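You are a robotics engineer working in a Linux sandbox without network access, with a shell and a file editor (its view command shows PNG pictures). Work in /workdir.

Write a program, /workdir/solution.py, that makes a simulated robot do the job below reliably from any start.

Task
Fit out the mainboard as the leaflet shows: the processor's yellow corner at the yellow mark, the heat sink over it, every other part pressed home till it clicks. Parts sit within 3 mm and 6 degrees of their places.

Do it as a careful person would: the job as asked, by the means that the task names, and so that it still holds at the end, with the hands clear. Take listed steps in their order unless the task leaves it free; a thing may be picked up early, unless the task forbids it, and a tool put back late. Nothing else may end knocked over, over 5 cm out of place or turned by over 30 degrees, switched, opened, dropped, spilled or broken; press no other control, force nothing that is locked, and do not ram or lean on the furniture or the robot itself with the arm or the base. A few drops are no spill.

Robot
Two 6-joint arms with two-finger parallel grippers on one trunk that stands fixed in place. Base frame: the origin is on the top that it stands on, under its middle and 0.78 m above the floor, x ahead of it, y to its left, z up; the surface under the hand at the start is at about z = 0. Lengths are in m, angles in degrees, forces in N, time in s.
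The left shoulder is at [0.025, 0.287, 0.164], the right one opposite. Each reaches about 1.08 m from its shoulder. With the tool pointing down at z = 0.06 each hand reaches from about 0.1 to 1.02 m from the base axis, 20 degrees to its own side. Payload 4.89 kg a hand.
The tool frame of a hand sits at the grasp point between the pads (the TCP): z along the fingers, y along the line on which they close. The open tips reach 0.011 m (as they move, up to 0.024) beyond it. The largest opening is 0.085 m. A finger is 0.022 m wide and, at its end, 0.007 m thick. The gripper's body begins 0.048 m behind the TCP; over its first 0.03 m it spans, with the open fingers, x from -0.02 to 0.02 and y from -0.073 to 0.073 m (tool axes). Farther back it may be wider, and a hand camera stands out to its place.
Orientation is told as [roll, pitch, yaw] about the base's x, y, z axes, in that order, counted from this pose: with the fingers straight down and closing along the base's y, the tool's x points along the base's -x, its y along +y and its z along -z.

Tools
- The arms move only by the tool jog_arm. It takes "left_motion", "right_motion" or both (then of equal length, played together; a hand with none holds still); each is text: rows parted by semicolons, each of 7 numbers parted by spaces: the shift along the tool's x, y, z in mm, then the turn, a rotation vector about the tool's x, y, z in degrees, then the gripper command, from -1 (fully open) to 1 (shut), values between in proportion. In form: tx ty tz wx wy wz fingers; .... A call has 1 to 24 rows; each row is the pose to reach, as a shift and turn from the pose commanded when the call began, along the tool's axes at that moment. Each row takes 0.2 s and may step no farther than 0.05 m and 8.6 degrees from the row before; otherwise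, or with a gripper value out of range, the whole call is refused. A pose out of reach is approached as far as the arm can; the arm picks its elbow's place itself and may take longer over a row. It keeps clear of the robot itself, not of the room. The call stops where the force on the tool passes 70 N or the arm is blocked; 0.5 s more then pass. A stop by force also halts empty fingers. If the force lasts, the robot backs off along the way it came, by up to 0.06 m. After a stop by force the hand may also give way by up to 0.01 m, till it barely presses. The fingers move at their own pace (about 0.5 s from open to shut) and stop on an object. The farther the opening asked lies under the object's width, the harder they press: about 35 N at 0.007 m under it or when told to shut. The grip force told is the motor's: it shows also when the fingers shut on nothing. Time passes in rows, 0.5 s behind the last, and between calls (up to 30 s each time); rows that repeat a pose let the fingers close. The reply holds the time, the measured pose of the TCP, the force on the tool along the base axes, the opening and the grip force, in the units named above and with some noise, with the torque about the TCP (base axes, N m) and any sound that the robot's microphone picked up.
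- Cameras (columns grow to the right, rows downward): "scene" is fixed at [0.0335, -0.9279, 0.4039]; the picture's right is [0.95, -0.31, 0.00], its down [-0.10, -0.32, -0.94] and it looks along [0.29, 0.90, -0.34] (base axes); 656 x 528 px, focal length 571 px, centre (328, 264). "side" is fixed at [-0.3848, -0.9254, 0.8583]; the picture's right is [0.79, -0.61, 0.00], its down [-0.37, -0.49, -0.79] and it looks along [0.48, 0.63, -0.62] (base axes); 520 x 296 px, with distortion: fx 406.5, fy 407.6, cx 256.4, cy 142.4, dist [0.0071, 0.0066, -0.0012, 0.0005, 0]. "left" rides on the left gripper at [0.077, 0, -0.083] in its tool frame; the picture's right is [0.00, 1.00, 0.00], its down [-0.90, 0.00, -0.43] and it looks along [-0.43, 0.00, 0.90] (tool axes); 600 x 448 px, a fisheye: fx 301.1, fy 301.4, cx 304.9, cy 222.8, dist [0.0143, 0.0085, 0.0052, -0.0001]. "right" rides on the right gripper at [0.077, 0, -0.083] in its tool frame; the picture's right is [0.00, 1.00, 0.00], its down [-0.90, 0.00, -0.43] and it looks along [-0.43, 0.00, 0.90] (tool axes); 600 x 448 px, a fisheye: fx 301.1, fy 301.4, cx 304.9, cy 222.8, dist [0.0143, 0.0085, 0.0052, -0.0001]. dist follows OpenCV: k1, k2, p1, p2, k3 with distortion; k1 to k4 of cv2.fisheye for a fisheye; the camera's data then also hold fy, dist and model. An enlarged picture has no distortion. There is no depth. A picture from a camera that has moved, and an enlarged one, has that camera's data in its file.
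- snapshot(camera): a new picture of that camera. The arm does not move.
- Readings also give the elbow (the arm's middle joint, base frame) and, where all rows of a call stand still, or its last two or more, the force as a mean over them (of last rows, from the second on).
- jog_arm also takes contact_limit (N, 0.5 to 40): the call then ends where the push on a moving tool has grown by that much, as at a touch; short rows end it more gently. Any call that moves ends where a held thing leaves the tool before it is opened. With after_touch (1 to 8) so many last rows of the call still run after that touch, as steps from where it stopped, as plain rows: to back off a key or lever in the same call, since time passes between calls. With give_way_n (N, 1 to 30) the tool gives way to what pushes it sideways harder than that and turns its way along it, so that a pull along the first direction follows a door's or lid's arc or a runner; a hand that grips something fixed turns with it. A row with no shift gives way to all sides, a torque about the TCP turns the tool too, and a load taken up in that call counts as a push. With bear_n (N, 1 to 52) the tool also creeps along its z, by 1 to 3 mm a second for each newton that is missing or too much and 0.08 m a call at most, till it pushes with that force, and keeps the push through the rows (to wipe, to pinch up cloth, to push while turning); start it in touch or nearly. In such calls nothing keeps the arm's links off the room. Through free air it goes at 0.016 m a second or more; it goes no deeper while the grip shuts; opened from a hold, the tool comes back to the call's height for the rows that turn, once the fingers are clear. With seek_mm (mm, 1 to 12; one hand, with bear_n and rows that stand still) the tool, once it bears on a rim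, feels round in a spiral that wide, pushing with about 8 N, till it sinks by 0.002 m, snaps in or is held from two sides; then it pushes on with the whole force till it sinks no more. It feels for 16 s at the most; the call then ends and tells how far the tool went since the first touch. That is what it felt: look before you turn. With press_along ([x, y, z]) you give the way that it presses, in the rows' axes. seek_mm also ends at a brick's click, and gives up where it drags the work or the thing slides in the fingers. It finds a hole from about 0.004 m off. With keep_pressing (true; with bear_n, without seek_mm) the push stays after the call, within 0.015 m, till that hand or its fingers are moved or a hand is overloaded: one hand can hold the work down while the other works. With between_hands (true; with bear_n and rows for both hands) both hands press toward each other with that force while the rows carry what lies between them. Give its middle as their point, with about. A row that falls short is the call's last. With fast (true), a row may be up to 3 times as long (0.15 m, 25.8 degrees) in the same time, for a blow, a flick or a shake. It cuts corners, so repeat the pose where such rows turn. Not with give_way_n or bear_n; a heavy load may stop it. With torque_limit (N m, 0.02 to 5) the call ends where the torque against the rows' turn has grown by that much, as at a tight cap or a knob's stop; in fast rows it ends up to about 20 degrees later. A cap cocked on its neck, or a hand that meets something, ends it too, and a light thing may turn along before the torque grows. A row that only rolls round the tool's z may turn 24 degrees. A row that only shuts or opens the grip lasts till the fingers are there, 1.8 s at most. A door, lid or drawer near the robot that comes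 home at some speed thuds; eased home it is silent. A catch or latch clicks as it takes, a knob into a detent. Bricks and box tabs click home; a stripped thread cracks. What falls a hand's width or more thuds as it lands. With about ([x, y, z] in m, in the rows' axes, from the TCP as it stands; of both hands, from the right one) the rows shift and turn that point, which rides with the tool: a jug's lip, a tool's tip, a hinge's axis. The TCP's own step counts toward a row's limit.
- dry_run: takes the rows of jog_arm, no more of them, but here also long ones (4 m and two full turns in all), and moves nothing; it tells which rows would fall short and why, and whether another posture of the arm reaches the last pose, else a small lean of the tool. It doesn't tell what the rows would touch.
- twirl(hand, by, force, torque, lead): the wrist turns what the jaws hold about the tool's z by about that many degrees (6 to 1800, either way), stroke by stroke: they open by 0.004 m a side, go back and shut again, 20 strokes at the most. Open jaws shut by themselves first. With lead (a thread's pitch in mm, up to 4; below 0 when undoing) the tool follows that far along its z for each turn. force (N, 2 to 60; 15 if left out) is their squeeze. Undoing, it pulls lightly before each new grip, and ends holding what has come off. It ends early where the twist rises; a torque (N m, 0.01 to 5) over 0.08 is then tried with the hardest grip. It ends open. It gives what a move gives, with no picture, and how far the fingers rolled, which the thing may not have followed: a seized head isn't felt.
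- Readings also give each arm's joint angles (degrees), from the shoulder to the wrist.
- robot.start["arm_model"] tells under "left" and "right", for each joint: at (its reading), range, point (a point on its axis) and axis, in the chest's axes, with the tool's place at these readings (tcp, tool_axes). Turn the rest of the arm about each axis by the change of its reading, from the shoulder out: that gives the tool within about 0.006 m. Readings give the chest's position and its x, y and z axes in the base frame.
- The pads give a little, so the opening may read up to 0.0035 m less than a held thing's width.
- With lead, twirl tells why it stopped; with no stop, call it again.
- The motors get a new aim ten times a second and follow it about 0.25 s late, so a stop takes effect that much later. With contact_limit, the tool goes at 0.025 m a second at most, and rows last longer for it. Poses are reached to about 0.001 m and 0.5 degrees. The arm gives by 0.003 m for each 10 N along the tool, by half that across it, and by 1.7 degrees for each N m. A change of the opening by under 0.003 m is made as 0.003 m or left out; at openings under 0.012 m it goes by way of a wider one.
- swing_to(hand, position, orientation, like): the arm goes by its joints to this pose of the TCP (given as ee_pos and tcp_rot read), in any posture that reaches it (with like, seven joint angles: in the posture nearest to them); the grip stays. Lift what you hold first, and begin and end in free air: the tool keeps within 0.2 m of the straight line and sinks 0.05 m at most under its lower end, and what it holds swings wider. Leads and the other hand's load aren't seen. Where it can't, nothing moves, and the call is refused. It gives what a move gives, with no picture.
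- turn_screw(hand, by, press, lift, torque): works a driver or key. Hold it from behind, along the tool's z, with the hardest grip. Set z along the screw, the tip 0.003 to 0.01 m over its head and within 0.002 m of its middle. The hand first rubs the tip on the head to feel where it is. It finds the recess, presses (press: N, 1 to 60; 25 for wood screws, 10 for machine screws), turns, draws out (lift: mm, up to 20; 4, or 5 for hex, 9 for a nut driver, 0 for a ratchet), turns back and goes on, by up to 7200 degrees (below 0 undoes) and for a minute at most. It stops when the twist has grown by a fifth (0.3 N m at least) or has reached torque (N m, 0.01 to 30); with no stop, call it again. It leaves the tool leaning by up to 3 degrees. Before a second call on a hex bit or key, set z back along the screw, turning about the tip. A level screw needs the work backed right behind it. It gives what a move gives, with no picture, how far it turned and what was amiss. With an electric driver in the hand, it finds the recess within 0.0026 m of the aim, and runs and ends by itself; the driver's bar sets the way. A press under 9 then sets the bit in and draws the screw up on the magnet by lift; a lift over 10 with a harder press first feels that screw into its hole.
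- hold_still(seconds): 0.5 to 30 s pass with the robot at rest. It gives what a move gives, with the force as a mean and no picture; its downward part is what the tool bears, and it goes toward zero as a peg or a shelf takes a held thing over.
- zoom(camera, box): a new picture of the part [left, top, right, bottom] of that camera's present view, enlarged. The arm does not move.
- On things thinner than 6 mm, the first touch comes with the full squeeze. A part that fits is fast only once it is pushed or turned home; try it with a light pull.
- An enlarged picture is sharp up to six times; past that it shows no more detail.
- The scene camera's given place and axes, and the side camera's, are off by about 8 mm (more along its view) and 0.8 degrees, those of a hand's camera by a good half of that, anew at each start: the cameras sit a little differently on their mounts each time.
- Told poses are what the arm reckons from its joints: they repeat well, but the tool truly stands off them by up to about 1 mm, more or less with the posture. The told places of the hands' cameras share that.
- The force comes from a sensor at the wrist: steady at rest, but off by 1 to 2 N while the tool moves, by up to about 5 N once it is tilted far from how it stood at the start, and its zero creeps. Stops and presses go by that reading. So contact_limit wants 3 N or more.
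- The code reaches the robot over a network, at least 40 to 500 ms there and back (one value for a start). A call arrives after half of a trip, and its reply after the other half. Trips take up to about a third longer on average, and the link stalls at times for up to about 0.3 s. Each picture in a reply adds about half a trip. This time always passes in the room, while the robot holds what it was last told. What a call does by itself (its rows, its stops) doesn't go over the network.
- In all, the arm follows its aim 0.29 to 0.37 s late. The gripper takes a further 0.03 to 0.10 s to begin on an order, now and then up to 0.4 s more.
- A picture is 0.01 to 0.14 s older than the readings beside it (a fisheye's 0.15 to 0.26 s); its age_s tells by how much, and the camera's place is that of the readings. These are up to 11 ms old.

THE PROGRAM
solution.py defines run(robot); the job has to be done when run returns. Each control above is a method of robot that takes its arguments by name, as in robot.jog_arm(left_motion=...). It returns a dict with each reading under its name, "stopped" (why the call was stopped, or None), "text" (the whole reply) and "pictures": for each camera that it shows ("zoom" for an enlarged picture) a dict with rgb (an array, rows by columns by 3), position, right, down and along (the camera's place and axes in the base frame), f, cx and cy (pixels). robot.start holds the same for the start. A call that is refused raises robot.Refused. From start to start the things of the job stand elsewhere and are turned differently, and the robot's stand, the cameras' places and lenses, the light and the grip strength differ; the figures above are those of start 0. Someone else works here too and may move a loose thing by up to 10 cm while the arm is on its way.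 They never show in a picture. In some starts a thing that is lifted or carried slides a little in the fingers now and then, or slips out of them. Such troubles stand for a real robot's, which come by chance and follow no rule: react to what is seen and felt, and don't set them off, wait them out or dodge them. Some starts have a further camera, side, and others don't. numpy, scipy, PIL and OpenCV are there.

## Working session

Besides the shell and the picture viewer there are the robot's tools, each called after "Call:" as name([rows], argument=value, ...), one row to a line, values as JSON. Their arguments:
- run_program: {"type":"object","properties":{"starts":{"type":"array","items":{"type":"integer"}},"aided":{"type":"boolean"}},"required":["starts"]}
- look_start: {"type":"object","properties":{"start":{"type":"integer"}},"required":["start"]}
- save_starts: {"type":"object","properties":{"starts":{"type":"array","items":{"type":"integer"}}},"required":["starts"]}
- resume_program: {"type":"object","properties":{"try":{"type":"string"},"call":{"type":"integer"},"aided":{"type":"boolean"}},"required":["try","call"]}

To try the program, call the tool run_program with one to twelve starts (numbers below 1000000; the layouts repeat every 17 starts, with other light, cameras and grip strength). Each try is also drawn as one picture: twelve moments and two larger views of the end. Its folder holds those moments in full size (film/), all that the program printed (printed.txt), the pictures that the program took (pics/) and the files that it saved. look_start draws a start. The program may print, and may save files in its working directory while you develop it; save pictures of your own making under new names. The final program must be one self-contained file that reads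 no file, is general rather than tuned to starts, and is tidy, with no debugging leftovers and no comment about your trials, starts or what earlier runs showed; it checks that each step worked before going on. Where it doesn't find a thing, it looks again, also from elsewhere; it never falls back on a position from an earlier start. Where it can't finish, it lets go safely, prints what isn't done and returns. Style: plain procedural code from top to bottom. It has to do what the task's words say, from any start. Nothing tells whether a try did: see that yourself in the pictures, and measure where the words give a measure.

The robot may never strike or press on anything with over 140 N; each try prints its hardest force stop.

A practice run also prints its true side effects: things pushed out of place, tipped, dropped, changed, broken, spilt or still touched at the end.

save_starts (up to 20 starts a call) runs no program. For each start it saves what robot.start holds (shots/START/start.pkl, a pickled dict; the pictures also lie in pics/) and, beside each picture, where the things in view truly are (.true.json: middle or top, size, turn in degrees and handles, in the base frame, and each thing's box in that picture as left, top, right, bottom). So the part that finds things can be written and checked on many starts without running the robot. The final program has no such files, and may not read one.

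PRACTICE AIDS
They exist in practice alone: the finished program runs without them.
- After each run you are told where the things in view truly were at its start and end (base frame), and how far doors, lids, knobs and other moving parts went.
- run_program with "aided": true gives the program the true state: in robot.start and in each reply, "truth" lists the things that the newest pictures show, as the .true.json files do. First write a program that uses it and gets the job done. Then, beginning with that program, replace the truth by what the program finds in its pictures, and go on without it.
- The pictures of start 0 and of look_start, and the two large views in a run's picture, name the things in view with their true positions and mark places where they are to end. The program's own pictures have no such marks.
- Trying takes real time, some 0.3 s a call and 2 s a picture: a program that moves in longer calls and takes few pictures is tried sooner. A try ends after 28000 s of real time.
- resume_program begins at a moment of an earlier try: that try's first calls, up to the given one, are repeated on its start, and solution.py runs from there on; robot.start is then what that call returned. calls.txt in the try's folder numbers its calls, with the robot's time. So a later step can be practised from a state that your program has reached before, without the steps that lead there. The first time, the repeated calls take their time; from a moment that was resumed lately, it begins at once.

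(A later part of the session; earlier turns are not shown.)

```bash
cd /workdir && cat src/c_arm.py src/d_things.py
```

```text
# ---------------------------------------------------------------- solids, to keep things clear of each other
# A solid is a box, rounded out by a radius, in one row: middle, three axes, half sizes, radius.


def solid(x0, x1, y0, y1, z0, z1, radius=0.0):
    low, high = np.array([x0, y0, z0], float), np.array([x1, y1, z1], float)
    return np.r_[(low + high) / 2, np.eye(3).ravel(), np.abs(high - low) / 2, radius]


def post(x, y, length, width, top, foot=0.0):
    return solid(x - length / 2, x + length / 2, y - width / 2, y + width / 2, foot, top)


def rod(a, b, radius):
    axes = frame(a, np.array([0.6, 0.7, 0.4]), b - a)[:3, :3].T
    return np.r_[(a + b) / 2, axes.ravel(), 0, 0, np.linalg.norm(b - a) / 2, radius]


def carried(pose, solids):
    solids = np.array(solids, float).reshape(-1, 16)
    solids[:, :3] = apply(pose, solids[:, :3])
    solids[:, 3:12] = (solids[:, 3:12].reshape(-1, 3, 3) @ pose[:3, :3].T).reshape(-1, 9)
    return solids


def gap(first, second, enough=30.0):
    """The least distance between two sets of solids (rather too small than too large), up to enough."""
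    reach1, reach2 = (np.einsum("nij,ni->nj", np.abs(s[:, 3:12].reshape(-1, 3, 3)), s[:, 12:15]) + s[:, 15:]
                      for s in (first, second))
    apart = second[None, :, :3] - first[:, None, :3]
    i, j = np.nonzero((np.abs(apart) - reach1[:, None] - reach2[None] < enough).all(axis=2))
    if len(i) == 0:
        return enough
    a, b, apart = first[i], second[j], apart[i, j]
    axes_a, axes_b = a[:, 3:12].reshape(-1, 3, 3), b[:, 3:12].reshape(-1, 3, 3)
    own = np.concatenate([axes_a, axes_b], axis=1)
    lines = np.concatenate([own, np.cross(axes_a[:, :, None], axes_b[:, None]).reshape(-1, 9, 3), apart[:, None],
                            apart[:, None] - own * (own @ apart[:, :, None])], axis=1)
    lines = unit(lines + 1e-7)
    widths = np.abs(lines @ own.transpose(0, 2, 1)) @ np.c_[a[:, 12:15], b[:, 12:15]][:, :, None]
    spaces = (np.abs(lines @ apart[:, :, None]) - widths)[:, :, 0].max(axis=1) - a[:, 15] - b[:, 15]
    return min(enough, spaces.min())


def behind(solids, points, eye):
    """Which of these points the solids hide from the eye."""
    if len(solids) == 0 or len(points) == 0:
        return np.zeros(len(points), bool)
    sight = rod(eye, points.mean(axis=0), np.linalg.norm(points - points.mean(axis=0), axis=1).max())
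    nearest = np.clip((solids[:, :3] - sight[:3]) @ sight[9:12], -sight[14], sight[14])[:, None] * sight[9:12] + sight[:3]
    solids = solids[np.linalg.norm(solids[:, :3] - nearest, axis=1) < np.linalg.norm(solids[:, 12:], axis=1) * 1.5 + sight[15]]
    axes, half = solids[:, 3:12].reshape(-1, 3, 3), np.maximum(solids[:, 12:15] + 0.85 * solids[:, 15:] - 0.4, 0)
    origin = np.einsum("nij,nj->ni", axes, eye - solids[:, :3])
    way = ((points - eye) @ axes.reshape(-1, 3).T).reshape(len(points), -1, 3) + 1e-9
    middle, spread = -origin / way, half / np.abs(way)
    enter, leave = (middle - spread).max(axis=2), (middle + spread).min(axis=2)
    return ((enter < leave) & (enter > 0) & (enter < 1)).any(axis=1)


# ---------------------------------------------------------------- the arms

HANDS = ("right", "left")
OTHER = dict(left="right", right="left")
MIRROR = dict(right=np.eye(4), left=np.diag([1.0, -1, 1, 1]))
SHOULDER = np.array([60.0, -420, 164])  # of the right arm; the left one is its mirror image
UPPER_ARM, FOREARM, WRIST_OFFSET, WRIST, TOOL_LENGTH = 426.2, 392.0, 134.0, 100.0, 242.1
JOINT_RANGE = np.array([[-165, 165], [-90, 107], [12, 158], [-60, 265], [22, 158], [-173, 173]])
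DOWN = turn(EY, 180)
WIDEST = 85.0


def joints_for(hand, tool):
    """The joint angles for this pose of the tool, or None where it is out of reach."""
    tool = MIRROR[hand] @ tool
    x, z = tool[:3, 0], tool[:3, 2]
    wrist = tool[:3, 3] - TOOL_LENGTH * z - SHOULDER
    radius = np.hypot(wrist[0], wrist[1])
    if radius < WRIST_OFFSET + 25:
        return None
    q1 = np.arctan2(wrist[1], wrist[0]) - np.arcsin(WRIST_OFFSET / radius)
    out, side = np.array([np.cos(q1), np.sin(q1), 0]), np.array([-np.sin(q1), np.cos(q1), 0])
    back = unit(np.cross(side, z))
    ahead, up = (wrist + WRIST * back) @ out, (wrist + WRIST * back)[2]
    bend = (ahead ** 2 + up ** 2 - UPPER_ARM ** 2 - FOREARM ** 2) / (2 * UPPER_ARM * FOREARM)
    if abs(bend) > 1:
        return None
    q3 = np.arccos(bend)
    q2 = np.arctan2(ahead, up) - np.arctan2(FOREARM * np.sin(q3), UPPER_ARM + FOREARM * bend)
    q = np.degrees([q1, q2, q3, q2 + q3 + np.arctan2(-back[2], -back @ out), np.arccos(np.clip(side @ z, -1, 1)),
                    np.arctan2(np.cross(back, x) @ z, back @ x)])
    q[0] = wrapped(q[0])
    return q if (q > JOINT_RANGE[:, 0]).all() and (q < JOINT_RANGE[:, 1]).all() else None


def arm_at(hand, q):
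    """The tool's pose at these joint angles, and the links as solids, from the shoulder outward."""
    q1, q2, q3, q4, q5, q6 = np.radians(q)
    out, side = np.array([np.cos(q1), np.sin(q1), 0]), np.array([-np.sin(q1), np.cos(q1), 0])
    elbow = SHOULDER + UPPER_ARM * (np.sin(q2) * out + np.cos(q2) * EZ)
    joint = elbow + FOREARM * (np.sin(q2 + q3) * out + np.cos(q2 + q3) * EZ)
    back = -np.cos(q4 - q2 - q3) * out - np.sin(q4 - q2 - q3) * EZ
    wrist = joint + WRIST_OFFSET * side - WRIST * back
    z = np.cos(q5) * side + np.sin(q5) * np.cross(back, side)
    x = np.cos(q6) * back + np.sin(q6) * np.cross(z, back)
    flip = np.diag(MIRROR[hand])[:3]
    links = [(SHOULDER, SHOULDER + 160 * side, 62), (SHOULDER + 138 * side, elbow + 138 * side, 52),
             (elbow, elbow + 160 * side, 62), (elbow, joint, 45),
             (joint - 15 * side, joint + WRIST_OFFSET * side, 44), (wrist + 125 * back, wrist, 44),
             (wrist - 25 * z, wrist + 70 * z, 44)]
    return (frame(flip * (wrist + TOOL_LENGTH * z), flip * x, flip * z),
            np.array([rod(flip * a, flip * b, radius) for a, b, radius in links]))


def tip_ahead(opening):
    """How far the finger tips reach beyond the TCP."""
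    return np.sqrt(57.15 ** 2 - (opening / 2 - 6) ** 2) - 33.15


def finger_solids(narrow, wide):
    """The room that the fingers take, in the tool's frame, while they go from one opening to the other."""
    inner, outer, tip, root = narrow / 2, wide / 2, tip_ahead(narrow), tip_ahead(wide) - 37
    return np.array([solid(-half, half, side * inner, side * (outer + thick), back, front) for side in (-1, 1)
                     for half, thick, back, front in ((11, 6.5, root, tip), (7.3, 13, root, tip - 5),
                                                      (17, 31, root - 20, tip - 37))])


HAND_BODY = np.array([solid(-21, 21, -70, 70, -78, -34), solid(-28, 28, -50, 50, -135, -85, 10),
                      solid(-56, -35, -25, 25, -120, -82), solid(38, 92, -20, 20, -122, -84, 4)])
FOOT = np.array([rod(SHOULDER * [1, s, 0], SHOULDER * [1, s, z], radius)
                 for s in (-1, 1) for z, radius in ((0.05, 78), (1.1, 63))])

# ---------------------------------------------------------------- talking to the robot

now = {}  # the robot, its newest reply, and what is known of it
commanded = {}  # by hand: the pose last commanded, and how many readings bear it out
opening_asked = dict(left=WIDEST, right=WIDEST)
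held = dict(left=None, right=None)  # a thing's name, and its pose in the tool's frame


def tool_of(hand):
    pose = shift(*np.array(now["reply"][hand + "_ee_pos"]) * 1000)
    pose[:3, :3] = Rotation.from_euler("xyz", now["reply"][hand + "_tcp_rot"], degrees=True).as_matrix()
    return pose @ DOWN


def joints_of(hand):
    return np.delete(np.array(now["reply"][hand + "_joint angles"], float), 2)


def opening_of(hand):
    return now["reply"][hand + "_width"] * 1000


def jog(hand, poses, opening=None, **options):
    """Leads the tool through these poses, a row each. Gives why it was stopped, or None.

    Rows count from the commanded pose. That isn't told, so it is reckoned along and drawn toward the readings.
    """
    if opening is not None:
        opening_asked[hand] = opening
    grip = np.clip(1 - 2 * opening_asked[hand] / WIDEST, -1, 1)
    while poses:
        aim, readings = commanded.get(hand, (tool_of(hand), 1))
        steps = [to_step(inverse(aim) @ pose) for pose in poses[:24]]
        steps = steps[:next((n for n, step in enumerate(steps) if np.linalg.norm(step[3:]) > 160), 24)]
        rows = "; ".join(" ".join(f"{number:.3f}" for number in [*step, grip]) for step in steps)
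        now["reply"] = now["robot"].jog_arm(**{hand + "_motion": rows}, **options)
        aim = poses[len(steps) - 1]
        if now["reply"]["stopped"] or "bear_n" in options or np.abs(to_step(inverse(aim) @ tool_of(hand))).max() > 2:
            commanded[hand] = tool_of(hand), 1
        elif np.abs(steps).max() > 1:
            commanded[hand] = between(aim, tool_of(hand), 1 / (readings + 1)), min(readings + 1, 4)
        if now["reply"]["stopped"]:
            return now["reply"]["stopped"]
        poses = poses[len(steps):]
    return None


def aim_of(hand):
    return commanded.get(hand, (tool_of(hand), 1))[0]


def between(start, goal, share):
    return start @ from_step(to_step(inverse(start) @ goal) * share)


def line(start, goal, stride=40.0):
    step = to_step(inverse(start) @ goal)
    count = int(max(np.linalg.norm(step[:3]) / stride, np.linalg.norm(step[3:]) / 7)) + 1
    return [between(start, goal, (n + 1) / count) for n in range(count)]


def slide(hand, goal, stride=20.0, **options):
    return jog(hand, line(aim_of(hand), goal, stride), **options)


def set_fingers(hand, opening):
    return jog(hand, [aim_of(hand)], opening)


# ---------------------------------------------------------------- what the things look like
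# A part's frame has its origin in the middle of what it rests on when it is fitted, and z up.
# The board's frame has its origin on the bench under the processor's socket, x toward the regulators' seats.

QUARTERS = [turn(EZ, 90 * n) for n in range(4)]
HALVES = QUARTERS[::2]
CORNERS = [(x, y) for x in (-1, 1) for y in (-1, 1)]


def moved(pose, pieces):
    return [apply(pose, piece) for piece in pieces]


def finned(length, width, height, count):
    return [block(0, 0, length, width, 0, 2.4)] + [block(0, y, length, 1.5, 2.4, height)
                                                   for y in np.linspace(0.75 - width / 2, width / 2 - 0.75, count)]


def plate(x, y, length, width):
    return np.vstack([block(x, y, length, width, 0, 7), block(x, y, length - 2, width - 2, 7, 8)])


def well(x, y, length, width, foot, top, wall, chamfer=1.5):
    """Four walls round a hole, with a chamfer at its mouth."""
    a, b = length / 2, width / 2
    cut = [(0, foot), (0, top), (wall - chamfer, top), (wall, top - chamfer), (wall, foot)]
    return ([np.array([[x + u, y + s * (b - v), z] for u in (-a, a) for v, z in cut]) for s in (-1, 1)]
            + [np.array([[x + s * (a - v), y + u, z] for u in (wall - b, b - wall) for v, z in cut]) for s in (-1, 1)])


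def corner_guides(x, y, length, width, foot, top, leg, wall):
    return [box(x + u * length / 2, x + u * (length / 2 - p), y + v * width / 2, y + v * (width / 2 - q), foot, top)
            for u, v in CORNERS for p, q in ((leg, wall), (wall, leg))]


def bounds(pieces):
    return [solid(*np.c_[piece.min(axis=0), piece.max(axis=0)].ravel()) for piece in pieces]


def kind(pieces, solids=None, **more):
    shape = make_shape(pieces, max(0.8, np.ptp(np.vstack(pieces), axis=0).max() / 90))
    low, high = shape["corners"].min(axis=0), shape["corners"].max(axis=0)
    return dict(shape=shape, solids=np.array(bounds(pieces) if solids is None else solids), middle=(low + high) / 2,
                size=high - low, radius=np.linalg.norm(high - low) / 2, **more)


def card_kind(tab, rear, front, top):
    pieces = [box(-0.8, 0.8, -tab / 2, tab / 2, 0, 9), box(-0.8, 0.8, rear, front, 9, top),
              box(-15, 2.6, front, front + 2, 5, top + 12)]
    return kind(pieces, bounds(pieces + [box(-12, 0, rear + 4, front, 13, top - 10)]), front=front, top=top)


MEMORY_ROWS = (-66, -88, 66, 88)
CAPACITORS = [(-57, y) for y in range(-42, 43, 12)] + [(-140, -50), (-140, 10), (-120, 20), (-120, 30)]
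CELL_CLIPS = [piece for n in range(4) for piece in
              moved(shift(-129, -26) @ turn(EZ, 45 + 90 * n), [box(10.4, 13.2, -2.5, 2.5, 12, 20)])]
SEAT_GUIDES = (corner_guides(0, 0, 44.2, 44.2, 17, 20, 10, 2.5) + corner_guides(-115, -80, 39, 39, 12, 18, 7, 2)
               + corner_guides(65, -26, 19.1, 47.1, 12, 18, 7, 2) + corner_guides(65, 26, 19.1, 47.1, 12, 18, 7, 2))
BOARD_FITTINGS = ([block(0, 0, 44.2, 44.2, 12, 16.8), block(-115, -80, 31, 30, 12, 14)]
                  + [block(65, y, 11, 38, 12, 14) for y in (-26, 26)]
                  + [block(-78, y, 6, 7, 12, 24) for y in MEMORY_ROWS]
                  + [cone(2.5, 2.5, 12, 32, 0, y, 12) for y in (-40, 40)] + [cone(8.5, 8.5, 12, 17, -129, -26)])
BOARD_WELLS = ([(40 * u, 40 * v, 10, 10, 12, 21.4, 2.65) for u, v in CORNERS] + [(-91, -46, 11.6, 11.6, 12, 19, 3.05)]
               + [(-5, y, 139.6, 7.7, 12, 21, 2.8) for y in MEMORY_ROWS]
               + [(-95, 47, 8.2, 91, 12, 22, 3), (-135, 72, 8.2, 41, 12, 22, 3)])
HOLDER_WELLS = [(19, -8.5, 8.2, 91, 8, 17, 3), (-19, 5.5, 8.2, 41, 8, 17, 3)]
RACK_WELLS = [(0, y, 139.6, 7.7, 8, 16, 2.8) for y in (-40.5, -13.5, 13.5, 40.5)]
TRAY_WELLS = [(100, y, 11.4, 11.4, 8, 17.2, 3.35) for y in (4, -32, -68, -104)] + [(100, -143.8, 12.1, 12.1, 8, 14.6, 3.27)]


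def fixture_kind(pieces, wells, more_solids=()):
    return kind(pieces + [piece for row in wells for piece in well(*row)],
                bounds(pieces) + [post(*row[:4], row[5]) for row in wells] + list(more_solids))


KINDS = {
    "processor": kind([block(0, 0, 37.5, 37.5, 0, 1.2), block(0, 0, 36.4, 29, 1.2, 4.4),
                       prism([(-17.5, 13.5), (-6, 13.5), (-17.5, 2)], 4.4, 4.5)]),
    "regulator heat sink": kind(finned(14, 42, 24, 11), [post(0, 0, 14, 42, 24)]),
    "chipset heat sink": kind(finned(34, 34, 18, 9), [post(0, 0, 34, 34, 18)]),
    "beeper": kind([cone(7, 7, 0, 12), cone(2.4, 2.4, -4.5, 0), cone(1.6, 2.4, -5.5, -4.5)]),
    "coin cell": kind([cone(10, 10, 0, 3.2)]),
    "memory stick": kind([block(0, 0, 133, 1.3, 0, 9), box(-66.5, -46.5, -2.6, 2.6, 9, 35.6),
                          box(-46.5, 66.5, -2.6, 2.6, 9, 35.6)]),
    "round heat sink": kind([prism([(u * p, v * q) for u, v in CORNERS for p, q in ((48, 43), (46.5, 46.5), (43, 48))], 0, 3),
                             block(0, 0, 55.8, 55.8, 27, 30), cone(12, 12, 30, 30.1)]
                            + corner_guides(0, 0, 55.8, 55.8, 30, 35, 12, 2.4)
                            + [cone(2.9, 2.9, 3, 3.05, x, y, 12) for x in (-40, 0, 40) for y in (-40, 40)],
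                            [post(0, 0, 96, 96, 3), post(0, 0, 55.8, 55.8, 30)]
                            + bounds(corner_guides(0, 0, 55.8, 55.8, 30, 35, 12, 2.4))),
    "push pin": kind([cone(7, 7, 10, 23.2), cone(7, 6.2, 23.2, 24), cone(5.5, 7, 8, 10), cone(5.5, 5.5, 0, 8),
                      cone(2, 2, -7, 0), cone(1.1, 2, -8.5, -7)],
                     [post(0, 0, 14, 14, 24), post(0, 0, 4, 4, 0, -8.5)]),
    "fan": kind([block(0, 0, 50, 50, 0, 15), cone(23, 23, 15, 15.05), cone(9, 9, 15, 15.1)], [post(0, 0, 50, 50, 15)]),
    "blue card": card_kind(84, -68, 78.3, 58),
    "yellow card": card_kind(34, -36, 53, 54),
    "board": fixture_kind([box(-162, 92, -138, 154, 0, 8)] + BOARD_FITTINGS + SEAT_GUIDES + CELL_CLIPS
                          + [block(0, 0, 34, 34, 16.8, 17), cone(4, 4, 17, 17.1, -129, -26, 12),
                             prism([(-34, 34), (-18, 34), (-34, 18)], 12, 12.8)], BOARD_WELLS,
                          [solid(-150, 80, -114, 130, 0, 12), solid(-64, 73, 108, 132, 0, 38),
                           solid(-66, -12, -115, -104, 0, 27), *[post(x, y, 7, 7, 22) for x, y in CAPACITORS],
                           *[post(-5, y, 140, 7, 21) for y in (-99, -77, 77, 99)],
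                           *[post(x, y, 26, 26, 17) for x in (-144, 74) for y in (-109, 125)]]),
    "tray": fixture_kind([plate(45.5, -68, 155, 200)], TRAY_WELLS, [post(0, 0, 28, 28, 14.8), post(0, -58, 14, 14, 14.8)]),
    "rack": fixture_kind([plate(0, 0, 156, 112)], RACK_WELLS),
    "holder": fixture_kind([plate(0, 0, 80, 170.5)], HOLDER_WELLS),
    "leaflet": kind([box(0, 192, -208, 208, 0, 1.5), apply(turn(EY, 26), box(0, 1.5, -208, 208, 0, 315))],
                    [*carried(turn(EY, 25), solid(0, 16, -208, 208, 0, 325)), solid(0, 192, -208, 208, 0, 2),
                     solid(100, 192, -170, 170, 0, 200)]),
}
ROOM = np.array([solid(-150, 1200, -1500, 1200, -50, 0), solid(-45, 45, -45, 45, 0, 130),
                 solid(800, 1500, -1500, 1200, 0, 700)])
NEXT_STATION = np.array([solid(150, 800, -1500, -585, 0, 130), solid(520, 800, -1500, -640, 0, 300)])  # y from the board
LEAFLET_ZONE = carried(shift(530) @ turn(EY, 24), solid(0, 250, -350, 350, 0, 335))  # kept clear of till it is found

things = {}  # by name: kind, pose, and whether it is fitted


def solids_of(name):
    return carried(things[name]["pose"], KINDS[things[name]["kind"]]["solids"])


def middle_of(name):
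    return apply(things[name]["pose"], KINDS[things[name]["kind"]]["middle"])


def arm_solids(hand):
    tool = tool_of(hand)
    return np.vstack([arm_at(hand, joints_of(hand))[1], carried(tool, HAND_BODY), carried(tool, finger_solids(0, WIDEST))])


def in_hand(name):
    return any(load and load[0] == name for load in held.values())


def on_bench(but=()):
    """The solids of the arms' feet and of all things that aren't in a hand."""
    return np.vstack([FOOT] + [solids_of(name) for name in things if name not in but and not in_hand(name)])


def standing_about(but=()):
    """All solids that an arm has to keep clear of, apart from the arms."""
    next_station = carried(shift(y=things["board"]["pose"][1, 3] if "board" in things else 0), NEXT_STATION)
    return np.vstack([ROOM, next_station, on_bench(but)] + ([] if "leaflet" in things else [LEAFLET_ZONE]))
```

```bash
cd /workdir && cat src/e_move.py src/f_look.py src/g_plan.py
```

```text
# ---------------------------------------------------------------- getting about

LOW_THINGS = np.array([solid(-150, 1200, -1500, 1200, -50, 30)])  # where things may lie that haven't been seen
ASIDE, BEHIND = np.array([-60, -18, 95, 77, 90]), np.array([-162, 5, 65, 70, 90])  # postures of a waiting arm


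def arm_room(hand, tool, around):
    """By how much the arm and the hand's body keep clear of these solids and of each other; below 0 where they don't."""
    q = joints_for(hand, tool)
    if q is None:
        return -99.0
    links, body = arm_at(hand, q)[1], carried(tool, HAND_BODY)
    return min(gap(body, around) - 5, gap(links[2:], around) - 12, gap(body, links[3:5]) - 5,
               gap(np.vstack([body, links[4:]]), links[:2]) - 10)


def working_end(hand):
    """The fingers and what they hold, as solids in the tool's frame."""
    fingers = finger_solids(*sorted((opening_of(hand), max(opening_of(hand), opening_asked[hand]))))
    if held[hand]:
        return np.vstack([fingers, carried(held[hand][1], KINDS[things[held[hand][0]]["kind"]]["solids"])])
    return fingers


def sweep(hand, start, goal, straight):
    """Poses from start to goal along which the joints turn evenly: on a straight line, or round the arm's base."""
    first, last = joints_for(hand, start), joints_for(hand, goal)
    if first is None or last is None:
        return None
    base = apply(MIRROR[hand], SHOULDER)
    a, b = start[:3, 3] - base, goal[:3, 3] - base
    poses = []
    for share in np.linspace(0, 1, 61):
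        pose = arm_at(hand, first + share * (last - first))[0]
        way = a + share * (b - a)
        if not straight:
            way[:2] = (pose[:3, 3] - base)[:2]
        pose[:3, 3] = base + way
        poses.append(pose)
    return poses


def paced(poses, stride):
    """Rows along this path that start and end gently."""
    steps = [to_step(inverse(a) @ b) for a, b in zip(poses, poses[1:])]
    run = np.cumsum([0] + [max(np.linalg.norm(s[:3]) / stride, np.linalg.norm(s[3:]) / 7.5) + 1e-9 for s in steps])
    marks = np.linspace(0, run[-1], int(run[-1]) + 2)[1:-1] if run[-1] < 2 else np.linspace(0.5, run[-1] - 0.5, int(run[-1]) + 1)
    places = np.interp(marks, run, np.arange(len(poses)))
    return [between(poses[int(n)], poses[int(n) + 1], n % 1) for n in places] + [poses[-1]]


def path_is_clear(hand, poses, around):
    """The working end may begin and end close to things, but has to keep well clear of them on the way."""
    end = working_end(hand)
    own = np.vstack([around, LOW_THINGS])
    at_ends = [gap(carried(pose, end), own) for pose in (poses[0], poses[-1])]
    least = min(0.0, *(arm_room(hand, pose, around) - 0.5 for pose in (poses[0], poses[-1])))
    joints = [joints_for(hand, pose) for pose in poses]
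    if any(q is None for q in joints) or np.abs(np.diff(joints, axis=0)).max() > 25:
        return False
    for pose, q in zip(poses, joints):
        if arm_room(hand, pose, around) < least:
            return False
        need = min(12, *(room - 0.5 + 0.3 * np.linalg.norm((pose - at)[:2, 3])
                         for room, at in zip(at_ends, (poses[0], poses[-1]))))
        if gap(carried(pose, end), np.vstack([own, arm_at(hand, q)[1][:2]])) < need:
            return False
    return True


def leg(hand, start, goal, around):
    """Rows from one pose up, across and down to another, as low as is safe; None where there is no such way."""
    for height in (0, 70, 100, 140, 190, 260, 340, 420):
        if height == 0 or height > min(start[2, 3], goal[2, 3]):
            up, over = (shift(z=max(0, height - pose[2, 3])) @ pose for pose in (start, goal))
            for straight in (True, False):
                across = sweep(hand, up, over, straight)
                poses = [start, *line(start, up), *across[1:-1], over, *line(over, goal)] if across else None
                if poses and path_is_clear(hand, [start] + paced(poses, 15), around):
                    return paced(poses, 45)
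    return None


def route(hand, goal):
    """Rows that lead the tool to the goal, if need be by way of a posture with the arm drawn in."""
    start, other = aim_of(hand), arm_solids(OTHER[hand])
    other[:, 15] += 0 if is_parked(OTHER[hand], BEHIND) else 35
    around = np.vstack([standing_about(), other])
    if arm_room(hand, goal, around) < -3:
        return None
    rows, last = leg(hand, start, goal, around), joints_for(hand, goal)
    for swing, wrist in ((10, last[5]), (last[0], last[5]), (-30, joints_of(hand)[5]), (35, 0)):
        if rows is None:
            via = arm_at(hand, [swing, -18, 103, 85, 90, wrist])[0]
            first = leg(hand, start, via, around)
            second = first and leg(hand, via, goal, around)
            rows = second and first + second
    return rows


def is_parked(hand, posture):
    return np.abs(joints_of(hand)[:5] - posture).max() < 6


def park(hand, posture):
    """Swings an arm out of the other one's way."""
    if not is_parked(hand, BEHIND) and not is_parked(hand, posture):
        jog(hand, route(hand, arm_at(hand, [*posture, np.clip(joints_of(hand)[5], -90, 90)])[0]) or [])


def travel(hand, goal):
    """Takes the tool to the goal through free air. Gives why it didn't get there, or None."""
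    if now.get("hand") != hand:
        park(OTHER[hand], ASIDE)
        now["hand"] = hand
    rows = route(hand, goal)
    if rows is None:
        park(OTHER[hand], BEHIND)
        rows = route(hand, goal)
    if rows is None:
        return "no way there"
    stopped = jog(hand, rows)
    miss = to_step(inverse(tool_of(hand)) @ goal)
    return stopped or ("fell short" if np.linalg.norm(miss[:3]) > 5 or np.linalg.norm(miss[3:]) > 3 else None)


def all_round(hand, but=()):
    """All that this hand has to keep clear of, when the other arm is as far out of its way as it gets."""
    return np.vstack([standing_about(but), arm_at(OTHER[hand], [*BEHIND, 0])[1]])


# ---------------------------------------------------------------- looking with a hand's camera

CAMERA = frame([77, 0, -83], EY, np.array([-0.4292, 0, 0.9033]))  # in the tool's frame, as drawn
mount = dict(left=CAMERA, right=CAMERA)  # how each camera truly sits


def zoom(hand, points):
    """An enlarged picture that takes in these points."""
    lens, tool = now["robot"].start["pictures"][hand], tool_of(hand)
    wide = dict(pose=tool @ mount[hand], f=np.array([lens["f"], lens["fy"]]),
                centre=np.array([lens["cx"], lens["cy"]]), dist=list(lens["dist"]))
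    pixels, size = project(wide, points), np.array(lens["rgb"].shape[1::-1])
    half = np.clip(np.ptp(pixels, axis=0).max() / 2, 30, size.min() / 2)
    middle = np.clip((pixels.min(axis=0) + pixels.max(axis=0)) / 2, half, size - half)
    picture = now["robot"].zoom(camera=hand, box=[float(n) for n in (*(middle - half), *(middle + half))])["pictures"]["zoom"]
    return dict(rgb=picture["rgb"], pose=wide["pose"], f=picture["f"], centre=np.array([picture["cx"], picture["cy"]]) - 0.5,
                hand=hand, tool=tool, opening=opening_of(hand), covers=[],
                arms=np.vstack([arm_at(side, joints_of(side))[1] for side in HANDS]))


def ball(centre, radius):
    return centre + radius * np.vstack([np.eye(3), -np.eye(3)])


def with_covers(view, name):
    """Notes in the view what may stand in front of this thing."""
    load = held[view["hand"]]
    own = finger_solids(view["opening"], view["opening"])
    if load and load[0] != name:
        own = np.vstack([own, carried(load[1], KINDS[things[load[0]]["kind"]]["solids"])])
    view["covers"] = np.vstack([on_bench([name]), carried(view["tool"], own)])
    return view


def fit_thing(name, views, slack, reaches=(2.0, 1.2, 0.7, 0.5), axes=None):
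    thing = things[name]
    return fit_edges(KINDS[thing["kind"]]["shape"], thing["pose"], [with_covers(view, name) for view in views],
                     slack, reaches, axes)


def aimed_at(centre, distance, slant, azimuth):
    """The tool's pose when its camera looks at this point from there."""
    side = turn(EZ, azimuth)
    toward = (side @ turn(EY, slant))[:3, 2]
    return frame(centre + distance * toward, -side[:3, 1], -toward) @ inverse(CAMERA)


def viewpoint(hand, points, distance, name=None, unlike=(), slants=(25, 5, 45)):
    """The nearest pose of the tool from which the camera sees these points, from another side than those given."""
    centre, start = points.mean(axis=0), joints_of(hand)
    around, options = all_round(hand), []
    covers = on_bench([name])
    for slant in slants:
        for azimuth in range(0, 360, 20):
            tool = aimed_at(centre, distance, slant, azimuth)
            q, toward = joints_for(hand, tool), apply(tool, CAMERA[:3, 3]) - centre
            if q is not None and all(angle_between(toward, other) > 28 for other in unlike):
                options.append((np.abs(q - start).max() + 3 * abs(slant - slants[0]), tool))
    best = (np.inf, None)
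    for effort, tool in sorted(options, key=lambda option: option[0]):
        if effort < best[0] and gap(carried(tool, working_end(hand)), around) > 12 and arm_room(hand, tool, around) > 5:
            eye, own = apply(tool, CAMERA[:3, 3]), arm_at(hand, joints_for(hand, tool))[1][:2]
            effort += 300 * behind(np.vstack([covers, own]), points, eye).mean()
            best = min(best, (effort, tool), key=lambda option: option[0])
    return best[1]


def look_round(hand, points, name=None, count=2):
    """Enlarged pictures of these points from several sides."""
    centre = points.mean(axis=0)
    radius = np.linalg.norm(points - centre, axis=1).max()
    views, sides = [], []
    for _ in range(count + 2):
        tools = (viewpoint(hand, points, distance + radius, name, sides) for distance in (155, 220, 320))
        tool = next((tool for tool in tools if tool is not None), None)
        if tool is None or len(views) == count:
            break
        sides.append(apply(tool, CAMERA[:3, 3]) - centre)
        opening_asked[hand] = WIDEST
        if travel(hand, tool) is None:
            views.append(zoom(hand, ball(centre, 1.15 * radius + 10)))
    return views


def outline_of(name):
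    """The corners of the box round a thing, drawn in a little."""
    form = KINDS[things[name]["kind"]]
    return apply(things[name]["pose"], form["middle"] + 0.45 * form["size"] * box(-1, 1, -1, 1, -1, 1))


# ---------------------------------------------------------------- how each part is taken and where it goes

SPINS = [turn(EZ, degrees) for degrees in range(0, 360, 15)]
ALL_ROUND = range(-180, 180, 15)


def pinches(centre, closing, width, face, tilts, depths, offsets=(0,), up=EZ, drawback=0.0):
    """Ways to take a part by two opposite faces, each with a cost that falls as more of the face is under the pads.

    face gives their half sizes, across and up. The tool is tilted about the line on which it closes;
    its tips go past the centre by a depth, and it stands beside it by an offset.
    """
    axes = frame(np.array(centre, float), np.cross(closing, up), up)
    grid = np.linspace(-0.95, 0.95, 20)
    points = np.array([[u * face[0], 0, v * face[1]] for u in grid for v in grid])
    found = []
    for tilt in tilts:
        way = turn(EY, tilt) @ DOWN
        across, ahead = points @ way[:3, 0], points @ way[:3, 2]
        for depth in depths:
            for offset in offsets:
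                inset = np.minimum(11 - np.abs(across - offset), depth - ahead)
                area = 4 * face[0] * face[1] * np.clip(inset / 1.5, 0, 1).mean()
                cost = drawback + 15 / np.sqrt(area + 1e-3) + 0.04 * abs(offset)
                found += [dict(pose=axes @ way @ shift(offset, 0, depth - tip_ahead(width)) @ side, width=width, cost=cost,
                               way=(int(np.argmax(closing)), tilt, n)) for n, side in enumerate(HALVES) if area > 14]
    return found


def card_pinches(name):
    front, top = KINDS[name]["front"], KINDS[name]["top"]
    return (pinches((0, 0, top - 6), EX, 1.6, (30, 6), (0,), (0, 2), (0,))
            + pinches((-6.2, front + 1, top + 6), EY, 2, (8.8, 6), range(-180, 180, 10), range(0, 8), range(-9, 10), drawback=3)
            + pinches((0, 0, top / 2), EZ, top, (10, 0.8), (0, 180), (5, 8), up=EX, drawback=3))


STEPS = (0, -3, 3, -5, 5, -7, 7, -9, 9)
# turns: how the part may be turned and still be the same. entry: how far over its seat it begins to meet it.
# clicks: whether it has to be pressed home. stands: where it can be stood up, if not on the bench.
HANDLING = {
    "processor": dict(turns=[np.eye(4)], entry=3, clicks=False,
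                      grasps=pinches((0, 0, 2.2), EX, 37.5, (15, 2.2), (0,), (1.9, 1.2))),
    "regulator heat sink": dict(turns=HALVES, entry=4, clicks=True,
                                grasps=pinches((0, 0, 13), EX, 14, (20, 11), (0, -15, 15), (3, 0, -3))
                                + pinches((0, 0, 12), EY, 42, (7, 12), ALL_ROUND, (-3, 0, 3, 5), STEPS, drawback=0.3)),
    "chipset heat sink": dict(turns=HALVES, entry=4, clicks=True,
                              grasps=[grasp for closing in (EY, EX) for grasp in
                                      pinches((0, 0, 9), closing, 34, (17, 9), ALL_ROUND, (-2, 1, 4), (0, -5, 5))]),
    "beeper": dict(turns=SPINS, entry=5.5, clicks=True,
                   stands=("tray", [shift(*TRAY_WELLS[4][:2], 14.6)]),
                   grasps=pinches((0, 0, 6), EY, 14, (2.5, 6), ALL_ROUND, (2, 3, 4, 5), STEPS)),
    "coin cell": dict(turns=SPINS, entry=3.5, clicks=True, spare=4.5,
                      grasps=pinches((0, 0, 1.6), EY, 20, (8, 1.6), (0,), (1.0, 0.6))),
    "memory stick": dict(turns=[np.eye(4)], entry=7, clicks=True,
                         stands=("rack", [shift(*row[:2], 8.2) @ half for row in RACK_WELLS for half in HALVES]),
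                         grasps=pinches((0, 0, 24), EY, 5.2, (30, 11.6), (0, -15, 15), (2, -2))),
    "round heat sink": dict(turns=HALVES, entry=12.5, clicks=False,
                            grasps=[grasp for closing in (EX, EY) for grasp in
                                    pinches((0, 0, 28.5), closing, 55.8, (14, 1.5), (0,), (6,))]),
    "push pin": dict(turns=SPINS, entry=8.5, clicks=True,
                     stands=("tray", [shift(*row[:2], 17.2) for row in TRAY_WELLS[:4]]),
                     grasps=pinches((0, 0, 17), EY, 14, (2.5, 7), ALL_ROUND, (2, 3, 4, 5, 6.5), STEPS)),
    "fan": dict(turns=QUARTERS, entry=5, clicks=True,
                grasps=pinches((0, 0, 7.5), EY, 50, (20, 7.5), ALL_ROUND, (-1, 2, 4), (0, -5, 5))),
    "blue card": dict(turns=[np.eye(4)], entry=9, clicks=True, grasps=card_pinches("blue card"),
                      stands=("holder", [shift(*HOLDER_WELLS[0][:2], 8.2) @ half for half in HALVES])),
    "yellow card": dict(turns=[np.eye(4)], entry=9, clicks=True, grasps=card_pinches("yellow card"),
                        stands=("holder", [shift(*HOLDER_WELLS[1][:2], 8.2) @ half for half in HALVES])),
}

# The leaflet's steps in their order: the part, what it goes on, and its place there.
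JOB = ([("processor", "board", shift(0, 0, 17))]
       + [("regulator heat sink", "board", shift(65, y, 14)) for y in (26, -26)]
       + [("chipset heat sink", "board", shift(-115, -80, 14)), ("beeper", "board", shift(-91, -46, 19)),
          ("coin cell", "board", shift(-129, -26, 17))]
       + [("memory stick", "board", shift(-5, y, 14.3)) for y in MEMORY_ROWS]
       + [("round heat sink", "board", shift(0, 0, 21.4))]
       + [("push pin", "round heat sink", shift(x, y, 3)) for x, y in ((40, 40), (-40, -40), (40, -40), (-40, 40))]
       + [("fan", "round heat sink", shift(0, 0, 30)),
          ("blue card", "board", shift(-95, 47, 13)), ("yellow card", "board", shift(-135, 72, 13))])


# ---------------------------------------------------------------- planning a move


def lean_costs(poses, grasp, limit):
    lean = np.degrees(np.arccos(np.clip(-poses[:, 2, :3] @ grasp["pose"][:3, 2], -1, 1)))
    return np.where(lean <= limit, 1.5 * (lean / limit) ** 2, np.inf)


def cheapest_reach(hand, grasp, poses, costs, around, wrist, known):
    """Of these poses of a part, the one at which the hand holds it with most ease: its cost, number and wrist angle."""
    best = (np.inf, None, None)
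    fingers = finger_solids(grasp["width"], grasp["width"] + 4)
    for n in np.argsort(costs):
        if costs[n] >= best[0]:
            break
        tool, key = poses[n] @ grasp["pose"], (hand, n, grasp["way"])
        if key not in known:
            known[key] = min(arm_room(hand, pose, around) for pose in (tool, tool @ shift(z=-45))), joints_for(hand, tool)
        room, q = known[key]
        if room >= 0:
            cost = costs[n] + 0.05 * max(0, 10 - room) + abs(q[5] - wrist) / 500
            room = gap(carried(tool, fingers), around, 4) if cost < best[0] else 0
            if room > 0.5 and cost + 0.12 * (4 - room) ** 2 < best[0]:
                best = cost + 0.12 * (4 - room) ** 2, n, q[5]
    return best


def plan_move(name, targets, lean_limit, shunned=(), drawbacks=0.0):
    """The best hand and grasp to bring a part to one of these poses, or None.

    Gives the hand, the grasp, how the part's frame is turned for it, and the target's number.
    """
    if len(targets) == 0:
        return None
    handling, own = HANDLING[things[name]["kind"]], KINDS[things[name]["kind"]]["solids"]
    starts = things[name]["pose"] @ np.array(handling["turns"])
    targets = shift(z=handling.get("spare", 0.7)) @ np.array(targets)
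    around = {hand: all_round(hand, [name]) for hand in HANDS}
    options = [(grasp["cost"] + 0.6 * (hand != now.get("hand")) + 2.0 * list(shunned).count((hand, grasp["way"])), hand, grasp,
                lean_costs(starts, grasp, 62), lean_costs(targets, grasp, lean_limit) + drawbacks)
               for grasp in handling["grasps"] for hand in HANDS]
    best, known_starts, known_ends = (np.inf, None), {}, {}
    for cost, hand, grasp, at_start, at_end in sorted(options, key=lambda o: o[0] + o[3].min() + o[4].min()):
        if cost + at_start.min() + at_end.min() >= best[0]:
            break
        if gap(carried(grasp["pose"], finger_solids(grasp["width"] + 2, grasp["width"] + 6)), own, 1) < 0.9:
            continue
        first, start, wrist = cheapest_reach(hand, grasp, starts, at_start, around[hand], joints_of(hand)[5], known_starts)
        if cost + first + at_end.min() < best[0]:
            second, end, _ = cheapest_reach(hand, grasp, targets, at_end, around[hand], wrist, known_ends)
            if cost + first + second < best[0]:
                best = cost + first + second, (hand, grasp, handling["turns"][start], end)
    return best[1]


def free_spots(name, count=5):
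    """Places on the bench with room round them, near the part and the board."""
    radius = KINDS[things[name]["kind"]]["radius"]
    around = standing_about([name])[1:]
    spots = [np.array([x, y, 0.0]) for x in range(160, 661, 25) for y in range(-480, 481, 25)]
    spots.sort(key=lambda spot: np.linalg.norm(spot - middle_of(name)) + 1.2 * np.linalg.norm(spot - middle_of("board")))
    chosen = []
    for spot in spots:
        if len(chosen) < count and all(np.linalg.norm(spot - other) > 70 for other in chosen):
            if gap(rod(spot, spot + 60 * EZ, radius)[None], around) > 24:
                chosen.append(spot)
    return chosen


def resting_poses(name, attitudes):
    """The part's poses when it is laid on the bench at a free spot, turned in one of these ways."""
    form = KINDS[things[name]["kind"]]
    poses = []
    for spot in free_spots(name):
        for attitude in attitudes:
            centred = attitude @ shift(*-form["middle"])
            lowest = apply(centred, form["shape"]["corners"])[:, 2].min()
            poses += [shift(*spot[:2], -lowest) @ turn(EZ, yaw) @ centred for yaw in range(0, 360, 45)]
    return poses


def free_stands(name):
    """Where the part can be stood upright: on what, and its poses there."""
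    handling, own = HANDLING[things[name]["kind"]], KINDS[things[name]["kind"]]["solids"]
    if "stands" not in handling:
        return None, resting_poses(name, [np.eye(4)])
    fixture, places = handling["stands"]
    around = standing_about([name, fixture])
    return fixture, [place @ spin for place in places for spin in handling["turns"]
                     if gap(carried(things[fixture]["pose"] @ place, own), around) > 2]
```

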